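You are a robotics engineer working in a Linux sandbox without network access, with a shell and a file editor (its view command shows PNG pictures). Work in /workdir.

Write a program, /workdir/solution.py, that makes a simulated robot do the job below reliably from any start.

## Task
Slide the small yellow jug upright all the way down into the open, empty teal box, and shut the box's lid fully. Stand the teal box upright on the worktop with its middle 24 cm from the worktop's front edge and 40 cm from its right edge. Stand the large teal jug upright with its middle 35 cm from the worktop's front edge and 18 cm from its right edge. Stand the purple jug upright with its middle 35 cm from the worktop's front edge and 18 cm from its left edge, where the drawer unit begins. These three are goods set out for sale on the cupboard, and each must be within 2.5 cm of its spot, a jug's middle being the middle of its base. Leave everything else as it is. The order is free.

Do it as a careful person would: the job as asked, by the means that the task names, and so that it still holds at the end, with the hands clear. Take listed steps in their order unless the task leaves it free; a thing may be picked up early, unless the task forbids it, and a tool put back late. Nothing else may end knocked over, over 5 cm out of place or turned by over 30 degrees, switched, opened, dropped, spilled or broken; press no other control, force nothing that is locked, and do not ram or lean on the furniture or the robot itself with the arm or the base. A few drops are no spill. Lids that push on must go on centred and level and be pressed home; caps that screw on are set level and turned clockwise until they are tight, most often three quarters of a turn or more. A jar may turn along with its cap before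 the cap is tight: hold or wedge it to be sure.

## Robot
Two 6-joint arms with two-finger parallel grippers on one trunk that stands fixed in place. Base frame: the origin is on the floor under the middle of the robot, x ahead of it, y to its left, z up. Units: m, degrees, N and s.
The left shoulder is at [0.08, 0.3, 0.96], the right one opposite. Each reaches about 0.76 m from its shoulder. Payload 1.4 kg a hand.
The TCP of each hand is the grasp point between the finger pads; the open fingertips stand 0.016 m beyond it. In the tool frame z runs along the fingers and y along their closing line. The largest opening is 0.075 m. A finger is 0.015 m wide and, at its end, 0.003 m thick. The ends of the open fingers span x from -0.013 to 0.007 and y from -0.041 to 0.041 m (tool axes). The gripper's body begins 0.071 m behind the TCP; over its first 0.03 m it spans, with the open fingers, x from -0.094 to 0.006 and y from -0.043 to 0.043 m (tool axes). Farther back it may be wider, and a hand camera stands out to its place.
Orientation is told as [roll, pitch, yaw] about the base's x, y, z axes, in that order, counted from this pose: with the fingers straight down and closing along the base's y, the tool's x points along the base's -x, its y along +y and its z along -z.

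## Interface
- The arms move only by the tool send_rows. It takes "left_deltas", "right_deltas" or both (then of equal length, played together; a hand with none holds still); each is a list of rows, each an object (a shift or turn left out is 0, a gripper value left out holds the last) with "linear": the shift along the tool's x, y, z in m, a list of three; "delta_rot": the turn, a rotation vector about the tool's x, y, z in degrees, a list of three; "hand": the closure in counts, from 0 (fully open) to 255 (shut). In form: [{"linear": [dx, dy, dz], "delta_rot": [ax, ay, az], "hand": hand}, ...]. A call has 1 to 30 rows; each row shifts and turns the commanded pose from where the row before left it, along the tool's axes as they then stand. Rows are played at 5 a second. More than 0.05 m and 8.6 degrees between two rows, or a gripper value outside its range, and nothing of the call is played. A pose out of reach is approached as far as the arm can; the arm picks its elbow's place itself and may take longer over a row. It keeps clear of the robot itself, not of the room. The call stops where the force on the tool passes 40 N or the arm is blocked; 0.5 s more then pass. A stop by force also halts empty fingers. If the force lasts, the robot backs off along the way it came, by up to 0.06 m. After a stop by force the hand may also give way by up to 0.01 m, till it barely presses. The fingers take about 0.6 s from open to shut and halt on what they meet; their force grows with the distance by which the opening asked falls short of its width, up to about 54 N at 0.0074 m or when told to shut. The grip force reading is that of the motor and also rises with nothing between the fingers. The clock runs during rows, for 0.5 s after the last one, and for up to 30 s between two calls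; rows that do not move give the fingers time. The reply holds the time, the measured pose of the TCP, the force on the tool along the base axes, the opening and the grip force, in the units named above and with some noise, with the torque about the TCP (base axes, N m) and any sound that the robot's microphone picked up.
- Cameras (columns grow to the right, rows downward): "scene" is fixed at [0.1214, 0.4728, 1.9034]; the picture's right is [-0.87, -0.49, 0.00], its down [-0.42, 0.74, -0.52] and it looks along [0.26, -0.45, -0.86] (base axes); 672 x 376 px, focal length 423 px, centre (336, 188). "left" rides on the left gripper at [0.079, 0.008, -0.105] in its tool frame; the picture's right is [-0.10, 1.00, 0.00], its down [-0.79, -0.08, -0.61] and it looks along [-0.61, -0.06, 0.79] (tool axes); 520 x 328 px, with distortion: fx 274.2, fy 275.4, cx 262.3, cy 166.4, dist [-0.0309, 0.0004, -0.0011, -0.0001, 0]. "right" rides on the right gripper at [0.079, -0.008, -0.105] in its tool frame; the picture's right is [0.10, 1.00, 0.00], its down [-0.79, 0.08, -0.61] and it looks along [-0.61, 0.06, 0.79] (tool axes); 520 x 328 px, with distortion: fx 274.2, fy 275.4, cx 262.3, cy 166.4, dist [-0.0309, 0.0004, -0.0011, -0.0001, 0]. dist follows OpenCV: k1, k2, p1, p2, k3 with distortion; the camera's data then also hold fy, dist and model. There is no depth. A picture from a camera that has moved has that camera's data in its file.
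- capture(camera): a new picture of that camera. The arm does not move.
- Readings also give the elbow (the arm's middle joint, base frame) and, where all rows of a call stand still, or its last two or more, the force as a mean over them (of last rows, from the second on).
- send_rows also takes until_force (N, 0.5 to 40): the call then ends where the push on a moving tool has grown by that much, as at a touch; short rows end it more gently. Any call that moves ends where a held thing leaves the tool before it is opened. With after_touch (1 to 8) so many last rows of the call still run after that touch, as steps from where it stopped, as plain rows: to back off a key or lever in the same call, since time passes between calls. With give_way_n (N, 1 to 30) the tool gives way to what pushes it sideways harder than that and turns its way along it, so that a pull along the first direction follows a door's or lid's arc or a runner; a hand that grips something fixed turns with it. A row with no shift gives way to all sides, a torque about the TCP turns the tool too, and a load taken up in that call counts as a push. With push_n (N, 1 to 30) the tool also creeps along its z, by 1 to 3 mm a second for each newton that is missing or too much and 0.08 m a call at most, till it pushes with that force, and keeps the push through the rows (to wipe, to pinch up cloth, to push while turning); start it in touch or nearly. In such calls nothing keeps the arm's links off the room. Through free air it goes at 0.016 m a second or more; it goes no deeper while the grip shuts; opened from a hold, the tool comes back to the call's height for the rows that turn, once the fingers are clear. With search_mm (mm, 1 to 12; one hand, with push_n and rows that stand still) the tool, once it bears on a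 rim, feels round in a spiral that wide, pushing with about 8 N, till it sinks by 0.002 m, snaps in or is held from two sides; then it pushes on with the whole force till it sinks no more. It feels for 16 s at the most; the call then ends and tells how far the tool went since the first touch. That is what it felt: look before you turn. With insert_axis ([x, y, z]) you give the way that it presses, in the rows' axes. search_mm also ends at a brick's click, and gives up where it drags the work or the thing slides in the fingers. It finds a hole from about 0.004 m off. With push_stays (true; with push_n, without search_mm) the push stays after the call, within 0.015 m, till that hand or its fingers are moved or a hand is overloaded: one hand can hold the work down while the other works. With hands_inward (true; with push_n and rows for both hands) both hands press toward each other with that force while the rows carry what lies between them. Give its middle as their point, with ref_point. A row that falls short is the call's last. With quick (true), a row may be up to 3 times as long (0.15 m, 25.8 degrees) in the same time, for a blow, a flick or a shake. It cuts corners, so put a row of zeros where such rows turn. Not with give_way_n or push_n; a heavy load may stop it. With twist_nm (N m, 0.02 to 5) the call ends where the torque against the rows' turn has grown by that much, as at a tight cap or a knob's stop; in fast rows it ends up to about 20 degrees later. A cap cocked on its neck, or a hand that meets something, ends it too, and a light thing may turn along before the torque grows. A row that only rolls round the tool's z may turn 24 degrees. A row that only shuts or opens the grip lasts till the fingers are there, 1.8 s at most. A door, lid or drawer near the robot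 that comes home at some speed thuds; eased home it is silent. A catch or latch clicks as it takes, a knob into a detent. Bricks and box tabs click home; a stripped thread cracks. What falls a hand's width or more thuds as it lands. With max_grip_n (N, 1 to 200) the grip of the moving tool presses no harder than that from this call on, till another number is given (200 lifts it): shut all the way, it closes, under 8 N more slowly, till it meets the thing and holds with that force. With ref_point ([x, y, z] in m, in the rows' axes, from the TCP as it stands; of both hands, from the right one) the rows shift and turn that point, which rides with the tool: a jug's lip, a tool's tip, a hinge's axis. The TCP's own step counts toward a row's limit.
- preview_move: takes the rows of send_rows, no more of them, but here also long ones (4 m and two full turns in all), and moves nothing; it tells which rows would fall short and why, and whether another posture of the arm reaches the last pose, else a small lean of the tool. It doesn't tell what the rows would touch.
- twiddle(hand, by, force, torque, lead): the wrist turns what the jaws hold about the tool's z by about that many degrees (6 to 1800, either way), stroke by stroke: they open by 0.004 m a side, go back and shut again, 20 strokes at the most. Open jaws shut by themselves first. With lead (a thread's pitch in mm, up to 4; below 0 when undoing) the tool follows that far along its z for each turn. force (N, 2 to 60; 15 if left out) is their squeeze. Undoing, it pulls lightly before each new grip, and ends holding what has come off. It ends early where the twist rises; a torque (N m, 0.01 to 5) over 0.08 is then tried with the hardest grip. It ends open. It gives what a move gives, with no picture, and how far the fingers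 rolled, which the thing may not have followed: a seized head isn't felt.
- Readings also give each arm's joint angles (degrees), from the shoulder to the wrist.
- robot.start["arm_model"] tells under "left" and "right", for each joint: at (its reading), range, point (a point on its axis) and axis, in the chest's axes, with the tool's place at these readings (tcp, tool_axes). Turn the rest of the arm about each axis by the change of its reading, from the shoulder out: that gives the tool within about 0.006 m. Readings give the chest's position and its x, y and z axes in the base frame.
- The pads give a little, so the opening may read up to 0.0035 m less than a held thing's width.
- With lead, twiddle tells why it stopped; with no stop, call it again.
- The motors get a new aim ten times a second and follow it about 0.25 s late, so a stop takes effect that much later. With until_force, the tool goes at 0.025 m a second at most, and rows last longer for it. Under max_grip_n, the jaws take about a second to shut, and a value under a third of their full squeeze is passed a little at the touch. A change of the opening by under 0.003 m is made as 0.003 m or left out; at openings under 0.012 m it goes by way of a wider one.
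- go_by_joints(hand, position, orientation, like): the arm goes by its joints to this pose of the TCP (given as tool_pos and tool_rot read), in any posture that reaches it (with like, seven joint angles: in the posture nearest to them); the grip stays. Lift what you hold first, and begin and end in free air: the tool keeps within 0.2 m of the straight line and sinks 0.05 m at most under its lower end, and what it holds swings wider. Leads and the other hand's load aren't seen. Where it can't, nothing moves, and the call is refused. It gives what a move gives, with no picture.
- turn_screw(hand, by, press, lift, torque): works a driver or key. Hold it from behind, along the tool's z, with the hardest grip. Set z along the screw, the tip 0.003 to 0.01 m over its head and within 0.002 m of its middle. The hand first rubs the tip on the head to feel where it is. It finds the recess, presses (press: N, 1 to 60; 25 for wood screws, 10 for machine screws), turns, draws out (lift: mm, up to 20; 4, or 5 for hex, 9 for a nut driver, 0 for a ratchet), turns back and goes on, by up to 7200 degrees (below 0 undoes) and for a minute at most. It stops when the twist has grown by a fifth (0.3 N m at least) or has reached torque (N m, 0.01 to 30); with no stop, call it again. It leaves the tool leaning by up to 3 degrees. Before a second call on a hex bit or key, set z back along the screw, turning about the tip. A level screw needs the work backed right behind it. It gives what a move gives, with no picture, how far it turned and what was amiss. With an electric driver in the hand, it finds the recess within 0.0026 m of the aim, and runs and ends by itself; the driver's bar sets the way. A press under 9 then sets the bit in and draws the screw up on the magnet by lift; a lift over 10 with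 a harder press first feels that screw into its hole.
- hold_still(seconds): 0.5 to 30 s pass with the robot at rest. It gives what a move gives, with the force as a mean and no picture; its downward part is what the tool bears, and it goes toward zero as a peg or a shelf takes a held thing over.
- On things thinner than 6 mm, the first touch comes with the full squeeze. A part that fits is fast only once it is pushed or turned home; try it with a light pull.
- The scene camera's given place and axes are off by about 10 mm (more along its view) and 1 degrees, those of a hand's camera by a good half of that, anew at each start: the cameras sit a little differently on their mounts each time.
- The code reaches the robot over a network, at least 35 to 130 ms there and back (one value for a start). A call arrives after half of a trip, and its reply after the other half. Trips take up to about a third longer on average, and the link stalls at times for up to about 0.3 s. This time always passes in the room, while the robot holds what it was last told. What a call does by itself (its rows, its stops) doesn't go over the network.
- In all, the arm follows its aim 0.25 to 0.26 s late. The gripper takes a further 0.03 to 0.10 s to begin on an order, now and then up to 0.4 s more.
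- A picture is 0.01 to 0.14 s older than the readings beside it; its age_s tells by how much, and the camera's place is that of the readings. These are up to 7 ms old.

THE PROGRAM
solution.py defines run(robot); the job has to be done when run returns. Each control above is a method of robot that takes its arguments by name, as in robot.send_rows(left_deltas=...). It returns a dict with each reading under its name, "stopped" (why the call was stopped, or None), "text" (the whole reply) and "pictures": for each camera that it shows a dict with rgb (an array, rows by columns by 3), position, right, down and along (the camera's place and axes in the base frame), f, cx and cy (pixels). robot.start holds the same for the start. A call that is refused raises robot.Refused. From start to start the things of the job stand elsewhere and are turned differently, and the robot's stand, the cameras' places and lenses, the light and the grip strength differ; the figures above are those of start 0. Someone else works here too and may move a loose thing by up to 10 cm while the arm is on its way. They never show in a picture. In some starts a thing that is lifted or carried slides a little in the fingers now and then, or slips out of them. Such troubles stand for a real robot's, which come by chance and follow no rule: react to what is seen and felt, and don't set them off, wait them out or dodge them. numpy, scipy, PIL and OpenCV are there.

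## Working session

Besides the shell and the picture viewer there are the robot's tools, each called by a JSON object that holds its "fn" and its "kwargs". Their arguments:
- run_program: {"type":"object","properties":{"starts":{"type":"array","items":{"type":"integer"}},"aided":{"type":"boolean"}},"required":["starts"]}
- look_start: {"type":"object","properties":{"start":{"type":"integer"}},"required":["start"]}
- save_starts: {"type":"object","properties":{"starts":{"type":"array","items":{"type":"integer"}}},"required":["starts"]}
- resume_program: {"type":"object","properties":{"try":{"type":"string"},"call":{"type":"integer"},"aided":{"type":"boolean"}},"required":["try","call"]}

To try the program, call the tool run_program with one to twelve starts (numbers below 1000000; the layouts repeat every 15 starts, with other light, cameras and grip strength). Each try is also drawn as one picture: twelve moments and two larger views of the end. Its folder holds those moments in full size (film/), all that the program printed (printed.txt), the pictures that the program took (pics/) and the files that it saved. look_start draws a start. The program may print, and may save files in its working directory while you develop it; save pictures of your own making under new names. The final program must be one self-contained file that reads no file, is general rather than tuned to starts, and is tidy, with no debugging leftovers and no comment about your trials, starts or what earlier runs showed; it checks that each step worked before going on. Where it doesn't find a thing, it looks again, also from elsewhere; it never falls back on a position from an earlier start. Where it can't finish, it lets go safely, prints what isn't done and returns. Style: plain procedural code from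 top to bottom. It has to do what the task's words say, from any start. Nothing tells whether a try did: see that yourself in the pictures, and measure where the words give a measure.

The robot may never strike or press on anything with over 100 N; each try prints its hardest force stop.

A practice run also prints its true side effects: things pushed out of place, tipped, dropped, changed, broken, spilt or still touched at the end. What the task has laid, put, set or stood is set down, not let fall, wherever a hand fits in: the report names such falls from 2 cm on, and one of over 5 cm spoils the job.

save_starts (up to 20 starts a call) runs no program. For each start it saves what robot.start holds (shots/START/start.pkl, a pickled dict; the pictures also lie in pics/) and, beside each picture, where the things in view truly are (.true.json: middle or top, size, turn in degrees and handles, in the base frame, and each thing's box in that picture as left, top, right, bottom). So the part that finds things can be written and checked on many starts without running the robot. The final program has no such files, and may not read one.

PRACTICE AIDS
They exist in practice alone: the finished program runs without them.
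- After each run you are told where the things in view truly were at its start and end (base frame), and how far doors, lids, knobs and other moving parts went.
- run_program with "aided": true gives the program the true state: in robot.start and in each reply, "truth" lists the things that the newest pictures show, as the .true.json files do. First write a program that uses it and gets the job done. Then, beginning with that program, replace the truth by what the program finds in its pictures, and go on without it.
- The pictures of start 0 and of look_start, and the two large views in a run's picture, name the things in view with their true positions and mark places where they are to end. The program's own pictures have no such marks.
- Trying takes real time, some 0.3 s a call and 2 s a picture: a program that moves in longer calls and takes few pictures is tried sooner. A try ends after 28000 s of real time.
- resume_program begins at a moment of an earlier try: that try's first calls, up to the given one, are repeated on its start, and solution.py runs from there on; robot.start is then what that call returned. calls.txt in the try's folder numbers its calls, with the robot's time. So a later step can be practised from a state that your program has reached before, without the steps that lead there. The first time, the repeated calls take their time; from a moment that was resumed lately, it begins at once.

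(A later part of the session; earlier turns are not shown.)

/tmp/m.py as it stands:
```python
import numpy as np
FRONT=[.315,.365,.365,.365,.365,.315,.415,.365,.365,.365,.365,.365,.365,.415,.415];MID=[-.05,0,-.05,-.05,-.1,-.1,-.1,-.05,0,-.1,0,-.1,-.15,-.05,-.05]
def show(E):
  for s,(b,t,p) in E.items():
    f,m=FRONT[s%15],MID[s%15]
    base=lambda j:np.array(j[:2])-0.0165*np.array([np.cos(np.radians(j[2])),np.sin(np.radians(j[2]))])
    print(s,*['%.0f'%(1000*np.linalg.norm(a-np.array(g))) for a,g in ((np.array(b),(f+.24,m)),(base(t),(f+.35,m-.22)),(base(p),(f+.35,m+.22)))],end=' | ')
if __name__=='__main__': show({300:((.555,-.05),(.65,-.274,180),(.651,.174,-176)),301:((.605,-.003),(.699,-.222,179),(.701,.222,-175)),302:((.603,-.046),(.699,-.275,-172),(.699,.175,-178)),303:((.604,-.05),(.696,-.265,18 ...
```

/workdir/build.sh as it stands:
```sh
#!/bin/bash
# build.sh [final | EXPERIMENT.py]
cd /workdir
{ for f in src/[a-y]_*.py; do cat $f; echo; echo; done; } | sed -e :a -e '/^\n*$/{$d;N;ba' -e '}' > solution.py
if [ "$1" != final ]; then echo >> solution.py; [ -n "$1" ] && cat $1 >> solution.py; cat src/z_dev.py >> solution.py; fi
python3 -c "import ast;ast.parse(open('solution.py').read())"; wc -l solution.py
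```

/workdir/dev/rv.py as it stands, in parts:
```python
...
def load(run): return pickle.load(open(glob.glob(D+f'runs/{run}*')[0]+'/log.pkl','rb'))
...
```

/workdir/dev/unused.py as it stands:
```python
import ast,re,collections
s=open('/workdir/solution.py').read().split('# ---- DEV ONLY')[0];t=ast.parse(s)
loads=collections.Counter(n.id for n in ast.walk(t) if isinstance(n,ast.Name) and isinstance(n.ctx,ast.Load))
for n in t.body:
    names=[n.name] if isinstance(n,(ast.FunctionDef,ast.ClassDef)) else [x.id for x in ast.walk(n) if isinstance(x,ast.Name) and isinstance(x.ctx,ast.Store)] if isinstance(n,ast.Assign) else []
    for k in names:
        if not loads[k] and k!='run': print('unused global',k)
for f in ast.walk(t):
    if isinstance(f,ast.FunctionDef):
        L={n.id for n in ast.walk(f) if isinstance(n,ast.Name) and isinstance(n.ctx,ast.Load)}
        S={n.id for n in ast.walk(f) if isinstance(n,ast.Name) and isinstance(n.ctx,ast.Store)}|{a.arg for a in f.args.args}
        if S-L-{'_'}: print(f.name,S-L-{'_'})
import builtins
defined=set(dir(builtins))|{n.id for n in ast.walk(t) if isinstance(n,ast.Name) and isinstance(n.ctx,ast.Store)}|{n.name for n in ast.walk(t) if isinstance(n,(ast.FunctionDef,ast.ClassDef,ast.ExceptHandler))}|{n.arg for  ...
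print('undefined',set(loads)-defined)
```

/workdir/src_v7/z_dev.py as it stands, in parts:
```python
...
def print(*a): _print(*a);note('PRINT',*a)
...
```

View /workdir/z.png

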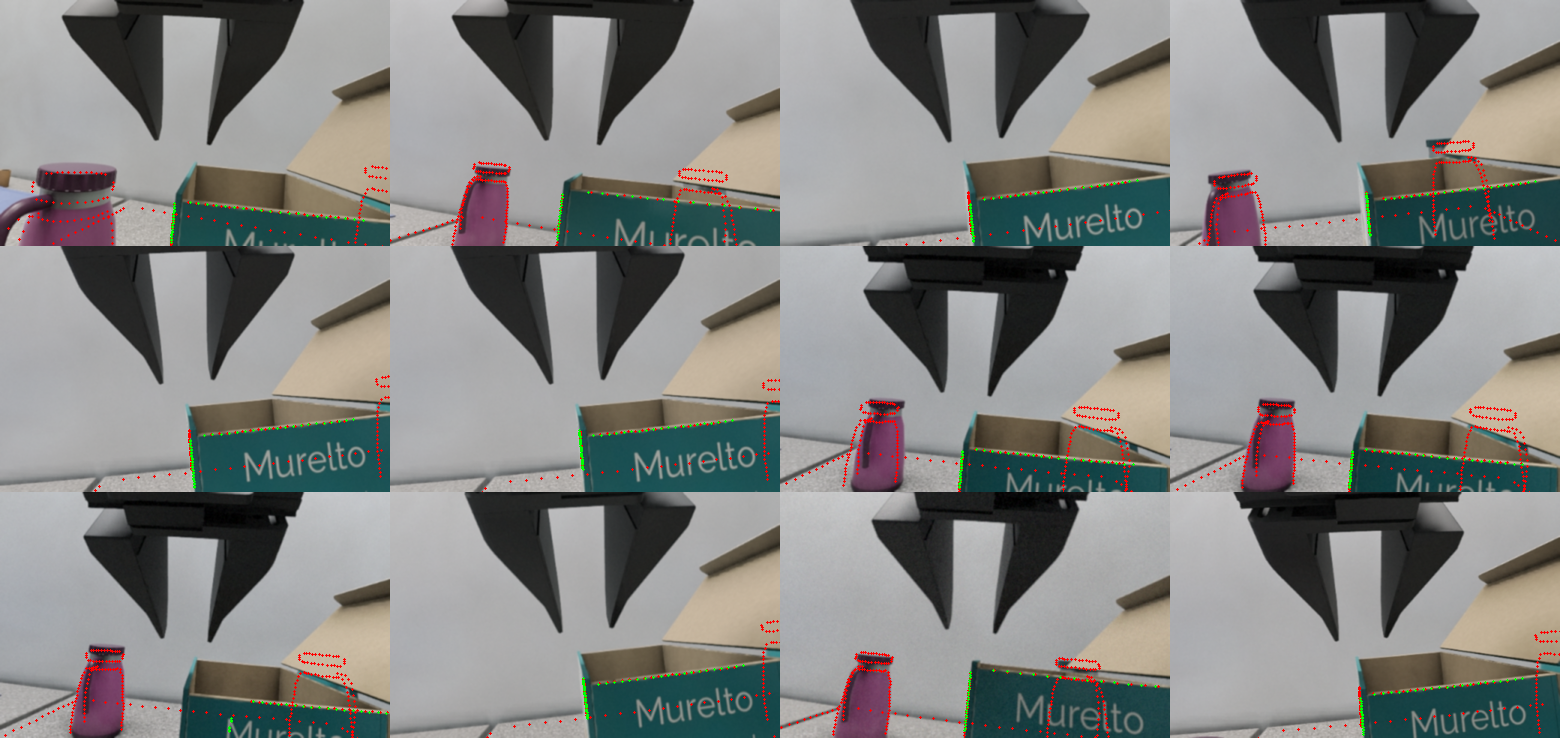

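```bash
cd /workdir && diff -r src_v7 src; ./build.sh final && awk 'length>120' solution.py | wc -l && python dev/unused.py; cp -r src src_v8; cp solution.py /tmp/final_v8.py; tail -n 5 solution.py
```

```text
diff -r src_v7/b_vision.py src/b_vision.py
136a137,141
> def at_rim(name, eye):
>     """Tells whether an eye, given in a thing's frame, is so close before the box's rim that it sees little else."""
>     return name == "box" and np.hypot(eye[0], eye[1]) < 0.22 and eye[2] < BOX_H + 0.04
> 
> 
151a157,160
>     elif at_rim(name, eye):                                     # the near rim, and the corner or the band beyond it
>         add(lattice([-BOX_L], np.linspace(-0.044, 0.044, 20), [BOX_H - 0.0014]), y_axis, UP, "teal")
>         add(lattice([-0.048 if eye[1] > BOX_W else -BOX_L], [BOX_W - 0.0005], np.linspace(0.16, 0.187, 34)), UP, y_axis,
>             "teal")
258c267,268
<     if good.sum() < (10 if name == "top" else max(22, 0.42 * in_sight.sum())):
---
>     needed = 0.8 if at_rim(name, (eye[0] - middle) @ axes) else 0.42
>     if good.sum() < (10 if name == "top" else max(22, needed * in_sight.sum())):
diff -r src_v7/e_task.py src/e_task.py
337c337
<     if "box" not in look("left") or not find_lid(world["views"]) or world["lid"] < 100:
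---
>     if "box" not in look("left", "scene") or not find_lid(world["views"]) or world["lid"] < 100:
1647 solution.py
0
undefined set()
        attempt(inspect, [])
        if not undone():
            print("Done.")
            return
    print("Not done: " + "; ".join(undone()) + ".")
```

{"fn": "run_program", "kwargs": {"starts": [312,313,314,315,316,317,318,319,320,321,322,323]}}

```text
start 312: the program ran to its end; ended at 267 s after 191 calls; force stops 0; side effects: none; picture: runs/033_start312/film.png
truly, at the start (base frame, m): small vacuum jug middle [0.577, -0.314, 0.945], turned -66.0 degrees; small jug box middle [0.625, -0.048, 0.966], turned -180.0 degrees; small jug box lid middle [0.625, -0.136, 1.103], turned to 133.6 degrees (shut 0.0, open 170.0); large vacuum jug middle [0.495, -0.486, 0.972], turned -180.0 degrees; medium vacuum jug middle [0.542, 0.187, 0.957], turned -180.0 degrees; small jug lid middle [0.57, -0.299, 1.015], turned -66.0 degrees; medium jug lid middle [0.558, 0.187, 1.04], turned 180.0 degrees; large jug lid middle [0.511, -0.486, 1.07], turned 180.0 degrees; right store cupboard door middle [0.397, -0.349, 0.491], turned to 0.0 degrees (shut 0.0, open 108.0); top supply unit drawer middle [0.582, 0.57, 0.744], slid to 0.0 (shut 0.0, open 0.445); microfibre cloth middle [0.647, 0.571, 0.873], its own corners [[0.824, 0.414, 0.873], [0.803, 0.736, 0.875], [0.48, 0.722, 0.873], [0.501, 0.4, 0.875]], 100% lying open
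truly, at the end (base frame, m): small jug box middle [0.608, -0.148, 0.966], turned -174.0 degrees; small jug box lid middle [0.608, -0.147, 1.061], turned to -0.0 degrees (shut 0.0, open 170.0); large vacuum jug middle [0.706, -0.382, 0.972], turned -142.0 degrees; medium vacuum jug middle [0.701, 0.07, 0.957], turned -174.0 degrees
truly, parts that move: small jug box lid turns from 0 (shut) to 170 (open) degrees: 133.6 at the start, -0 to 169.9 on the way, -0 at the end; right store cupboard door turns from 0 (shut) to 108 (open) degrees: 0 at the start, 0 to 0 on the way, 0 at the end; top supply unit drawer slides from 0 (shut) to 445 (open) mm: 0 at the start, 0 to 0 on the way, 0 at the end
Done.

start 313: the program ran to its end; ended at 266 s after 196 calls; force stops 0; side effects: none; picture: runs/033_start313/film.png
truly, at the start (base frame, m): small vacuum jug middle [0.554, -0.193, 0.945], turned -108.0 degrees; small jug box middle [0.589, 0.075, 0.966], turned -180.0 degrees; store cupboard worktop top [0.698, -0.05, 0.87], turned -90.0 degrees; small jug box lid middle [0.589, -0.013, 1.103], turned to 133.6 degrees (shut 0.0, open 170.0); large vacuum jug middle [0.484, -0.389, 0.972], turned -180.0 degrees; medium vacuum jug middle [0.468, 0.304, 0.957], turned -180.0 degrees; medium jug lid middle [0.484, 0.304, 1.04], turned 180.0 degrees; large jug lid middle [0.5, -0.389, 1.07], turned 180.0 degrees; small jug lid middle [0.559, -0.177, 1.015], turned -108.0 degrees; right store cupboard door middle [0.447, -0.249, 0.491], turned to 0.0 degrees (shut 0.0, open 108.0); left store cupboard door middle [0.447, 0.149, 0.491], turned to 0.0 degrees (shut 0.0, open 108.0)
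truly, at the end (base frame, m): small jug box middle [0.655, -0.049, 0.966], turned -173.0 degrees; small jug box lid middle [0.655, -0.048, 1.061], turned to -0.0 degrees (shut 0.0, open 170.0); large vacuum jug middle [0.751, -0.281, 0.972], turned -171.0 degrees; medium vacuum jug middle [0.749, 0.171, 0.957], turned -180.0 degrees
truly, parts that move: small jug box lid turns from 0 (shut) to 170 (open) degrees: 133.6 at the start, -0 to 170 on the way, -0 at the end; right store cupboard door turns from 0 (shut) to 108 (open) degrees: 0 at the start, 0 to 0 on the way, 0 at the end; left store cupboard door turns from 0 (shut) to 108 (open) degrees: 0 at the start, 0 to 0 on the way, 0 at the end
Done.

start 314: the program ran to its end; ended at 260 s after 187 calls; force stops 0; side effects: none; picture: runs/033_start314/film.png
truly, at the start (base frame, m): small vacuum jug middle [0.57, -0.142, 0.945], turned -97.0 degrees; small jug box middle [0.582, 0.012, 0.966], turned -180.0 degrees; small jug box lid middle [0.582, -0.076, 1.103], turned to 133.6 degrees (shut 0.0, open 170.0); large vacuum jug middle [0.526, -0.316, 0.972], turned -180.0 degrees; medium vacuum jug middle [0.501, 0.155, 0.957], turned -180.0 degrees; medium jug lid middle [0.517, 0.155, 1.04], turned 180.0 degrees; large jug lid middle [0.542, -0.316, 1.07], turned 180.0 degrees; right store cupboard door middle [0.447, -0.249, 0.491], turned to 0.0 degrees (shut 0.0, open 108.0); left store cupboard door middle [0.447, 0.149, 0.491], turned to 0.0 degrees (shut 0.0, open 108.0)
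truly, at the end (base frame, m): small jug box middle [0.658, -0.044, 0.966], turned -174.0 degrees; small jug box lid middle [0.657, -0.043, 1.061], turned to -0.0 degrees (shut 0.0, open 170.0); large vacuum jug middle [0.748, -0.273, 0.972], turned 179.0 degrees; medium vacuum jug middle [0.749, 0.163, 0.957], turned -179.0 degrees
truly, parts that move: small jug box lid turns from 0 (shut) to 170 (open) degrees: 133.6 at the start, -0 to 170 on the way, -0 at the end; right store cupboard door turns from 0 (shut) to 108 (open) degrees: 0 at the start, 0 to 0 on the way, 0 at the end; left store cupboard door turns from 0 (shut) to 108 (open) degrees: 0 at the start, 0 to 0 on the way, 0 at the end
Done.

start 315: the program ran to its end; ended at 252 s after 178 calls; force stops 0; side effects: none; picture: runs/033_start315/film.png
truly, at the start (base frame, m): small vacuum jug middle [0.49, -0.094, 0.945], turned 151.0 degrees; small jug box middle [0.541, 0.079, 0.966], turned -180.0 degrees; small jug box lid middle [0.541, -0.009, 1.103], turned to 133.6 degrees (shut 0.0, open 170.0); large vacuum jug middle [0.401, -0.329, 0.972], turned -180.0 degrees; medium vacuum jug middle [0.467, 0.274, 0.957], turned -180.0 degrees; medium jug lid middle [0.483, 0.274, 1.04], turned 180.0 degrees; large jug lid middle [0.417, -0.329, 1.07], turned 180.0 degrees; small jug lid middle [0.504, -0.102, 1.015], turned 151.0 degrees
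truly, at the end (base frame, m): small jug box middle [0.557, -0.047, 0.966], turned -179.0 degrees; small jug box lid middle [0.557, -0.046, 1.061], turned to -0.0 degrees (shut 0.0, open 170.0); large vacuum jug middle [0.648, -0.27, 0.972], turned -180.0 degrees; medium vacuum jug middle [0.65, 0.174, 0.957], turned -178.0 degrees; large jug lid middle [0.664, -0.27, 1.07], turned -180.0 degrees
truly, parts that move: small jug box lid turns from 0 (shut) to 170 (open) degrees: 133.6 at the start, -0 to 170 on the way, -0 at the end
Done.

start 316: the program ran to its end; ended at 259 s after 192 calls; force stops 0; side effects: none; picture: runs/033_start316/film.png
truly, at the start (base frame, m): small vacuum jug middle [0.585, 0.03, 0.945], turned -33.0 degrees; small jug box middle [0.624, 0.188, 0.966], turned -180.0 degrees; store cupboard worktop top [0.648, 0.0, 0.87], turned -90.0 degrees; small jug box lid middle [0.624, 0.1, 1.103], turned to 133.6 degrees (shut 0.0, open 170.0); large vacuum jug middle [0.514, -0.27, 0.972], turned -180.0 degrees; medium vacuum jug middle [0.515, 0.32, 0.957], turned -180.0 degrees; medium jug lid middle [0.531, 0.32, 1.04], turned 180.0 degrees; large jug lid middle [0.53, -0.27, 1.07], turned 180.0 degrees; small jug lid middle [0.571, 0.039, 1.015], turned -33.0 degrees; right store cupboard door middle [0.397, -0.199, 0.491], turned to 0.0 degrees (shut 0.0, open 108.0); left store cupboard door middle [0.397, 0.199, 0.491], turned to 0.0 degrees (shut 0.0, open 108.0)
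truly, at the end (base frame, m): small jug box middle [0.606, -0.003, 0.966], turned 180.0 degrees; small jug box lid middle [0.606, -0.001, 1.061], turned to -0.0 degrees (shut 0.0, open 170.0); large vacuum jug middle [0.697, -0.225, 0.972], turned 179.0 degrees; medium vacuum jug middle [0.699, 0.221, 0.957], turned -176.0 degrees
truly, parts that move: small jug box lid turns from 0 (shut) to 170 (open) degrees: 133.6 at the start, -0 to 162.4 on the way, -0 at the end; right store cupboard door turns from 0 (shut) to 108 (open) degrees: 0 at the start, 0 to 0 on the way, 0 at the end; left store cupboard door turns from 0 (shut) to 108 (open) degrees: 0 at the start, 0 to 0 on the way, 0 at the end
Done.

start 317: the program ran to its end; ended at 264 s after 199 calls; force stops 0; side effects: none; picture: runs/033_start317/film.png
truly, at the start (base frame, m): small vacuum jug middle [0.552, -0.159, 0.945], turned 60.0 degrees; small jug box middle [0.589, 0.091, 0.966], turned -180.0 degrees; store cupboard worktop top [0.648, -0.05, 0.87], turned -90.0 degrees; small jug box lid middle [0.589, 0.003, 1.103], turned to 133.6 degrees (shut 0.0, open 170.0); large vacuum jug middle [0.474, -0.399, 0.972], turned -180.0 degrees; medium vacuum jug middle [0.495, 0.299, 0.957], turned -180.0 degrees; medium jug lid middle [0.511, 0.299, 1.04], turned 180.0 degrees; large jug lid middle [0.49, -0.399, 1.07], turned 180.0 degrees; small jug lid middle [0.544, -0.173, 1.015], turned 60.0 degrees; right store cupboard door middle [0.397, -0.249, 0.491], turned to 0.0 degrees (shut 0.0, open 108.0); left store cupboard door middle [0.397, 0.149, 0.491], turned to 0.0 degrees (shut 0.0, open 108.0)
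truly, at the end (base frame, m): small jug box middle [0.609, -0.051, 0.966], turned -174.0 degrees; small jug box lid middle [0.609, -0.049, 1.061], turned to -0.0 degrees (shut 0.0, open 170.0); large vacuum jug middle [0.7, -0.279, 0.972], turned -172.0 degrees; medium vacuum jug middle [0.701, 0.171, 0.957], turned -175.0 degrees
truly, parts that move: small jug box lid turns from 0 (shut) to 170 (open) degrees: 133.6 at the start, -0 to 167.7 on the way, -0 at the end; right store cupboard door turns from 0 (shut) to 108 (open) degrees: 0 at the start, 0 to 0 on the way, 0 at the end; left store cupboard door turns from 0 (shut) to 108 (open) degrees: 0 at the start, 0 to 0 on the way, 0 at the end
Trouble: the box is not to be seen from close by.
Done.

start 318: the program ran to its end; ended at 281 s after 202 calls; force stops 0; side effects: none; picture: runs/033_start318/film.png
truly, at the start (base frame, m): small vacuum jug middle [0.525, -0.003, 0.945], turned 107.0 degrees; small jug box middle [0.535, 0.15, 0.966], turned -180.0 degrees; small jug box lid middle [0.535, 0.062, 1.103], turned to 133.6 degrees (shut 0.0, open 170.0); large vacuum jug middle [0.452, -0.278, 0.972], turned -180.0 degrees; medium vacuum jug middle [0.453, 0.304, 0.957], turned -180.0 degrees; medium jug lid middle [0.469, 0.304, 1.04], turned 180.0 degrees; large jug lid middle [0.468, -0.278, 1.07], turned 180.0 degrees; right store cupboard door middle [0.397, -0.249, 0.491], turned to 0.0 degrees (shut 0.0, open 108.0); top supply unit drawer middle [0.582, 0.67, 0.744], slid to 0.0 (shut 0.0, open 0.445)
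truly, at the end (base frame, m): small jug box middle [0.609, -0.045, 0.966], turned -173.0 degrees; small jug box lid middle [0.609, -0.044, 1.061], turned to -0.0 degrees (shut 0.0, open 170.0); large vacuum jug middle [0.697, -0.266, 0.972], turned 180.0 degrees; medium vacuum jug middle [0.699, 0.174, 0.957], turned -178.0 degrees
truly, parts that move: small jug box lid turns from 0 (shut) to 170 (open) degrees: 133.6 at the start, -0 to 140.3 on the way, -0 at the end; right store cupboard door turns from 0 (shut) to 108 (open) degrees: 0 at the start, 0 to 0 on the way, 0 at the end; top supply unit drawer slides from 0 (shut) to 445 (open) mm: 0 at the start, 0 to 0 on the way, 0 at the end
Trouble: the box has been moved.
Done.

start 319: the program ran to its end; ended at 243 s after 183 calls; force stops 0; side effects: none; picture: runs/033_start319/film.png
truly, at the start (base frame, m): small vacuum jug middle [0.563, -0.234, 0.945], turned 2.0 degrees; small jug box middle [0.595, -0.031, 0.966], turned -180.0 degrees; store cupboard worktop top [0.648, -0.1, 0.87], turned -90.0 degrees; small jug box lid middle [0.595, -0.119, 1.103], turned to 133.6 degrees (shut 0.0, open 170.0); large vacuum jug middle [0.483, -0.457, 0.972], turned -180.0 degrees; medium vacuum jug middle [0.461, 0.248, 0.957], turned -180.0 degrees; medium jug lid middle [0.477, 0.248, 1.04], turned 180.0 degrees; small jug lid middle [0.547, -0.235, 1.015], turned 2.0 degrees; large jug lid middle [0.499, -0.457, 1.07], turned 180.0 degrees; right store cupboard door middle [0.397, -0.299, 0.491], turned to 0.0 degrees (shut 0.0, open 108.0); top supply unit drawer middle [0.582, 0.62, 0.744], slid to 0.0 (shut 0.0, open 0.445); microfibre cloth middle [0.647, 0.621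, 0.873], its own corners [[0.824, 0.464, 0.873], [0.803, 0.786, 0.875], [0.48, 0.772, 0.873], [0.501, 0.45, 0.875]], 100% lying open
truly, at the end (base frame, m): small jug box middle [0.605, -0.099, 0.966], turned -175.0 degrees; small jug box lid middle [0.605, -0.098, 1.061], turned to -0.0 degrees (shut 0.0, open 170.0); large vacuum jug middle [0.702, -0.327, 0.972], turned -166.0 degrees; medium vacuum jug middle [0.699, 0.12, 0.957], turned -175.0 degrees
truly, parts that move: small jug box lid turns from 0 (shut) to 170 (open) degrees: 133.6 at the start, -0 to 170 on the way, -0 at the end; right store cupboard door turns from 0 (shut) to 108 (open) degrees: 0 at the start, 0 to 0 on the way, 0 at the end; top supply unit drawer slides from 0 (shut) to 445 (open) mm: 0 at the start, 0 to 0 on the way, 0 at the end
Done.

start 320: the program ran to its end; ended at 325 s after 218 calls; force stops 0; side effects: none; picture: runs/033_start320/film.png
truly, at the start (base frame, m): small vacuum jug middle [0.539, -0.25, 0.945], turned -28.0 degrees; small jug box middle [0.578, 0.146, 0.966], turned -180.0 degrees; store cupboard worktop top [0.598, -0.1, 0.87], turned -90.0 degrees; small jug box lid middle [0.578, 0.058, 1.103], turned to 133.6 degrees (shut 0.0, open 170.0); large vacuum jug middle [0.437, -0.402, 0.972], turned -180.0 degrees; medium vacuum jug middle [0.394, 0.19, 0.957], turned -180.0 degrees; medium jug lid middle [0.41, 0.19, 1.04], turned 180.0 degrees; large jug lid middle [0.453, -0.402, 1.07], turned 180.0 degrees; small jug lid middle [0.525, -0.242, 1.015], turned -28.0 degrees
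truly, at the end (base frame, m): small jug box middle [0.557, -0.096, 0.966], turned -179.0 degrees; small jug box lid middle [0.557, -0.095, 1.061], turned to -0.0 degrees (shut 0.0, open 170.0); large vacuum jug middle [0.653, -0.325, 0.972], turned -157.0 degrees; medium vacuum jug middle [0.65, 0.116, 0.957], turned -176.0 degrees; large jug lid middle [0.668, -0.319, 1.07], turned -157.0 degrees
truly, parts that move: small jug box lid turns from 0 (shut) to 170 (open) degrees: 133.6 at the start, -0 to 158.4 on the way, -0 at the end
Done.

start 321: the program ran to its end; ended at 258 s after 193 calls; force stops 0; side effects: none; picture: runs/033_start321/film.png
truly, at the start (base frame, m): small vacuum jug middle [0.584, -0.166, 0.945], turned 46.0 degrees; small jug box middle [0.596, 0.008, 0.966], turned -180.0 degrees; store cupboard worktop top [0.698, -0.1, 0.87], turned -90.0 degrees; small jug box lid middle [0.596, -0.08, 1.103], turned to 133.6 degrees (shut 0.0, open 170.0); large vacuum jug middle [0.525, -0.408, 0.972], turned -180.0 degrees; medium vacuum jug middle [0.47, 0.136, 0.957], turned -180.0 degrees; medium jug lid middle [0.486, 0.136, 1.04], turned 180.0 degrees; large jug lid middle [0.541, -0.408, 1.07], turned 180.0 degrees; small jug lid middle [0.573, -0.178, 1.015], turned 46.0 degrees; right store cupboard door middle [0.447, -0.299, 0.491], turned to 0.0 degrees (shut 0.0, open 108.0)
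truly, at the end (base frame, m): small jug box middle [0.657, -0.101, 0.966], turned -178.0 degrees; small jug box lid middle [0.657, -0.1, 1.061], turned to -0.0 degrees (shut 0.0, open 170.0); large vacuum jug middle [0.748, -0.325, 0.972], turned 179.0 degrees; medium vacuum jug middle [0.749, 0.112, 0.957], turned -176.0 degrees
truly, parts that move: small jug box lid turns from 0 (shut) to 170 (open) degrees: 133.6 at the start, -0 to 160.2 on the way, -0 at the end; right store cupboard door turns from 0 (shut) to 108 (open) degrees: 0 at the start, 0 to 0 on the way, 0 at the end
Done.

start 322: the program ran to its end; ended at 285 s after 203 calls; force stops 0; side effects: none; picture: runs/033_start322/film.png
truly, at the start (base frame, m): small vacuum jug middle [0.531, -0.188, 0.945], turned -3.0 degrees; small jug box middle [0.528, 0.023, 0.966], turned -180.0 degrees; small jug box lid middle [0.528, -0.065, 1.103], turned to 133.6 degrees (shut 0.0, open 170.0); large vacuum jug middle [0.472, -0.374, 0.972], turned -180.0 degrees; medium vacuum jug middle [0.461, 0.288, 0.957], turned -180.0 degrees; medium jug lid middle [0.477, 0.288, 1.04], turned 180.0 degrees; small jug lid middle [0.515, -0.187, 1.015], turned -3.0 degrees; large jug lid middle [0.488, -0.374, 1.07], turned 180.0 degrees; right store cupboard door middle [0.397, -0.249, 0.491], turned to 0.0 degrees (shut 0.0, open 108.0); left store cupboard door middle [0.397, 0.149, 0.491], turned to 0.0 degrees (shut 0.0, open 108.0)
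truly, at the end (base frame, m): small jug box middle [0.602, -0.046, 0.966], turned -176.0 degrees; small jug box lid middle [0.602, -0.045, 1.061], turned to -0.0 degrees (shut 0.0, open 170.0); large vacuum jug middle [0.7, -0.277, 0.972], turned -171.0 degrees; medium vacuum jug middle [0.698, 0.174, 0.957], turned -179.0 degrees
truly, parts that move: small jug box lid turns from 0 (shut) to 170 (open) degrees: 133.6 at the start, -0 to 170 on the way, -0 at the end; right store cupboard door turns from 0 (shut) to 108 (open) degrees: 0 at the start, 0 to 0 on the way, 0 at the end; left store cupboard door turns from 0 (shut) to 108 (open) degrees: 0 at the start, 0 to 0 on the way, 0 at the end
Trouble: the box has been moved.
Done.

start 323: the program ran to its end; ended at 261 s after 203 calls; force stops 0; side effects: none; picture: runs/033_start323/film.png
truly, at the start (base frame, m): small vacuum jug middle [0.538, -0.128, 0.945], turned -31.0 degrees; small jug box middle [0.52, 0.069, 0.966], turned -180.0 degrees; store cupboard worktop top [0.648, 0.0, 0.87], turned -90.0 degrees; small jug box lid middle [0.52, -0.019, 1.103], turned to 133.6 degrees (shut 0.0, open 170.0); large vacuum jug middle [0.455, -0.335, 0.972], turned -180.0 degrees; medium vacuum jug middle [0.498, 0.263, 0.957], turned -180.0 degrees; medium jug lid middle [0.514, 0.263, 1.04], turned 180.0 degrees; large jug lid middle [0.471, -0.335, 1.07], turned 180.0 degrees; small jug lid middle [0.524, -0.12, 1.015], turned -31.0 degrees; right store cupboard door middle [0.397, -0.199, 0.491], turned to 0.0 degrees (shut 0.0, open 108.0); left store cupboard door middle [0.397, 0.199, 0.491], turned to 0.0 degrees (shut 0.0, open 108.0)
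truly, at the end (base frame, m): small jug box middle [0.605, -0.003, 0.966], turned -177.0 degrees; small jug box lid middle [0.605, -0.002, 1.061], turned to -0.0 degrees (shut 0.0, open 170.0); large vacuum jug middle [0.699, -0.226, 0.972], turned -167.0 degrees; medium vacuum jug middle [0.698, 0.219, 0.957], turned -176.0 degrees
truly, parts that move: small jug box lid turns from 0 (shut) to 170 (open) degrees: 133.6 at the start, -0 to 158.5 on the way, -0 at the end; right store cupboard door turns from 0 (shut) to 108 (open) degrees: 0 at the start, 0 to 0 on the way, 0 at the end; left store cupboard door turns from 0 (shut) to 108 (open) degrees: 0 at the start, 0 to 0 on the way, 0 at the end
Trouble: the box is not to be seen from close by.
Done.
```

```bash
cd /workdir && python - <<'EOF'
import sys;sys.path.insert(0,'/tmp')
from m import show
show({312:((.608,-.148),(.706,-.382,-142),(.701,.07,-174)),313:((.655,-.049),(.751,-.281,-171),(.749,.171,180)),314:((.658,-.044),(.748,-.273,179),(.749,.163,-179)),315:((.557,-.047),(.648,-.27,180),(.65,.174,-178)),316:((.606,-.003),(.697,-.225,179),(.699,.221,-176)),317:((.609,-.051),(.7,-.279,-172),(.701,.171,-175)),318:((.609,-.045),(.697,-.266,180),(.699,.174,-178)),319:((.605,-.099),(.702,-.327,-166),(.699,.12,-175)),320:((.557,-.096),(.653,-.325,-157),(.65,.116,-176)),321:((.657,-.101),(.748,-.325,179),(.749,.112,-176)),322:((.602,-.046),(.7,-.277,-171),(.698,.174,-179)),323:((.605,-.003),(.699,-.226,-167),(.698,.219,-176))})
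from PIL import Image, ImageDraw
import glob,os,json,numpy as np
def sheet(fs,out,cols=4,W=390,H=246):
    im=Image.new('RGB',(W*cols,H*((len(fs)+cols-1)//cols)))
    for i,f in enumerate(fs):
        p=Image.open(f).convert('RGB')
        if 'scene' not in f: p=p.rotate(180)
        p=p.resize((W,H));ImageDraw.Draw(p).text((4,4),f[9:17]+' '+os.path.basename(f),fill=(255,0,0));im.paste(p,((i%cols)*W,(i//cols)*H))
    im.save(out)
into=[];print()
for s in range(312,324):
    fs=sorted(glob.glob(f'runs/033_start{s}/pics/*_right.png'))
    P=[(json.load(open(f[:-3]+'json')),f) for f in fs]
    c=[f for j,f in P if 1.125<j['position'][2]<1.18 and -0.16<j['position'][1]<-0.09 and j['along'][2]<-0.05 and int(os.path.basename(f)[:3])>100]
    into.append(c[-1])
sheet(into,'z.png')
rows=[]
for s in (317,318,322,323):
    fs=sorted(glob.glob(f'runs/033_start{s}/pics/*.png'));print(s,' '.join(os.path.basename(f)[:5] for f in fs[17:34]))
    rows+=fs[19:25]
sheet(rows,'z1.png',6,320,190)
EOF
```

```text
312 4 4 3 | 313 1 9 1 | 314 7 3 7 | 315 4 1 5 | 316 3 5 2 | 317 4 7 3 | 318 6 4 5 | 319 1 4 2 | 320 4 4 3 | 321 2 5 7 | 322 5 5 4 | 323 3 2 1 | 
317 049_r 070_r 071_s 075_l 080_l 081_s 085_s 086_l 087_r 091_l 095_l 116_l 117_s 120_l 121_s 124_r 126_r
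318 047_r 069_r 070_s 074_l 079_l 080_s 083_s 084_l 085_r 089_l 093_l 114_l 115_s 118_l 119_s 122_r 124_r
322 050_r 070_r 071_s 075_l 080_l 081_s 085_s 086_l 087_r 091_l 095_l 115_l 116_s 119_l 120_s 123_r 126_r
323 050_r 069_r 070_s 074_l 078_l 079_s 082_s 083_l 084_r 088_r 094_r 114_r 115_s 118_l 119_s 122_r 124_r
```

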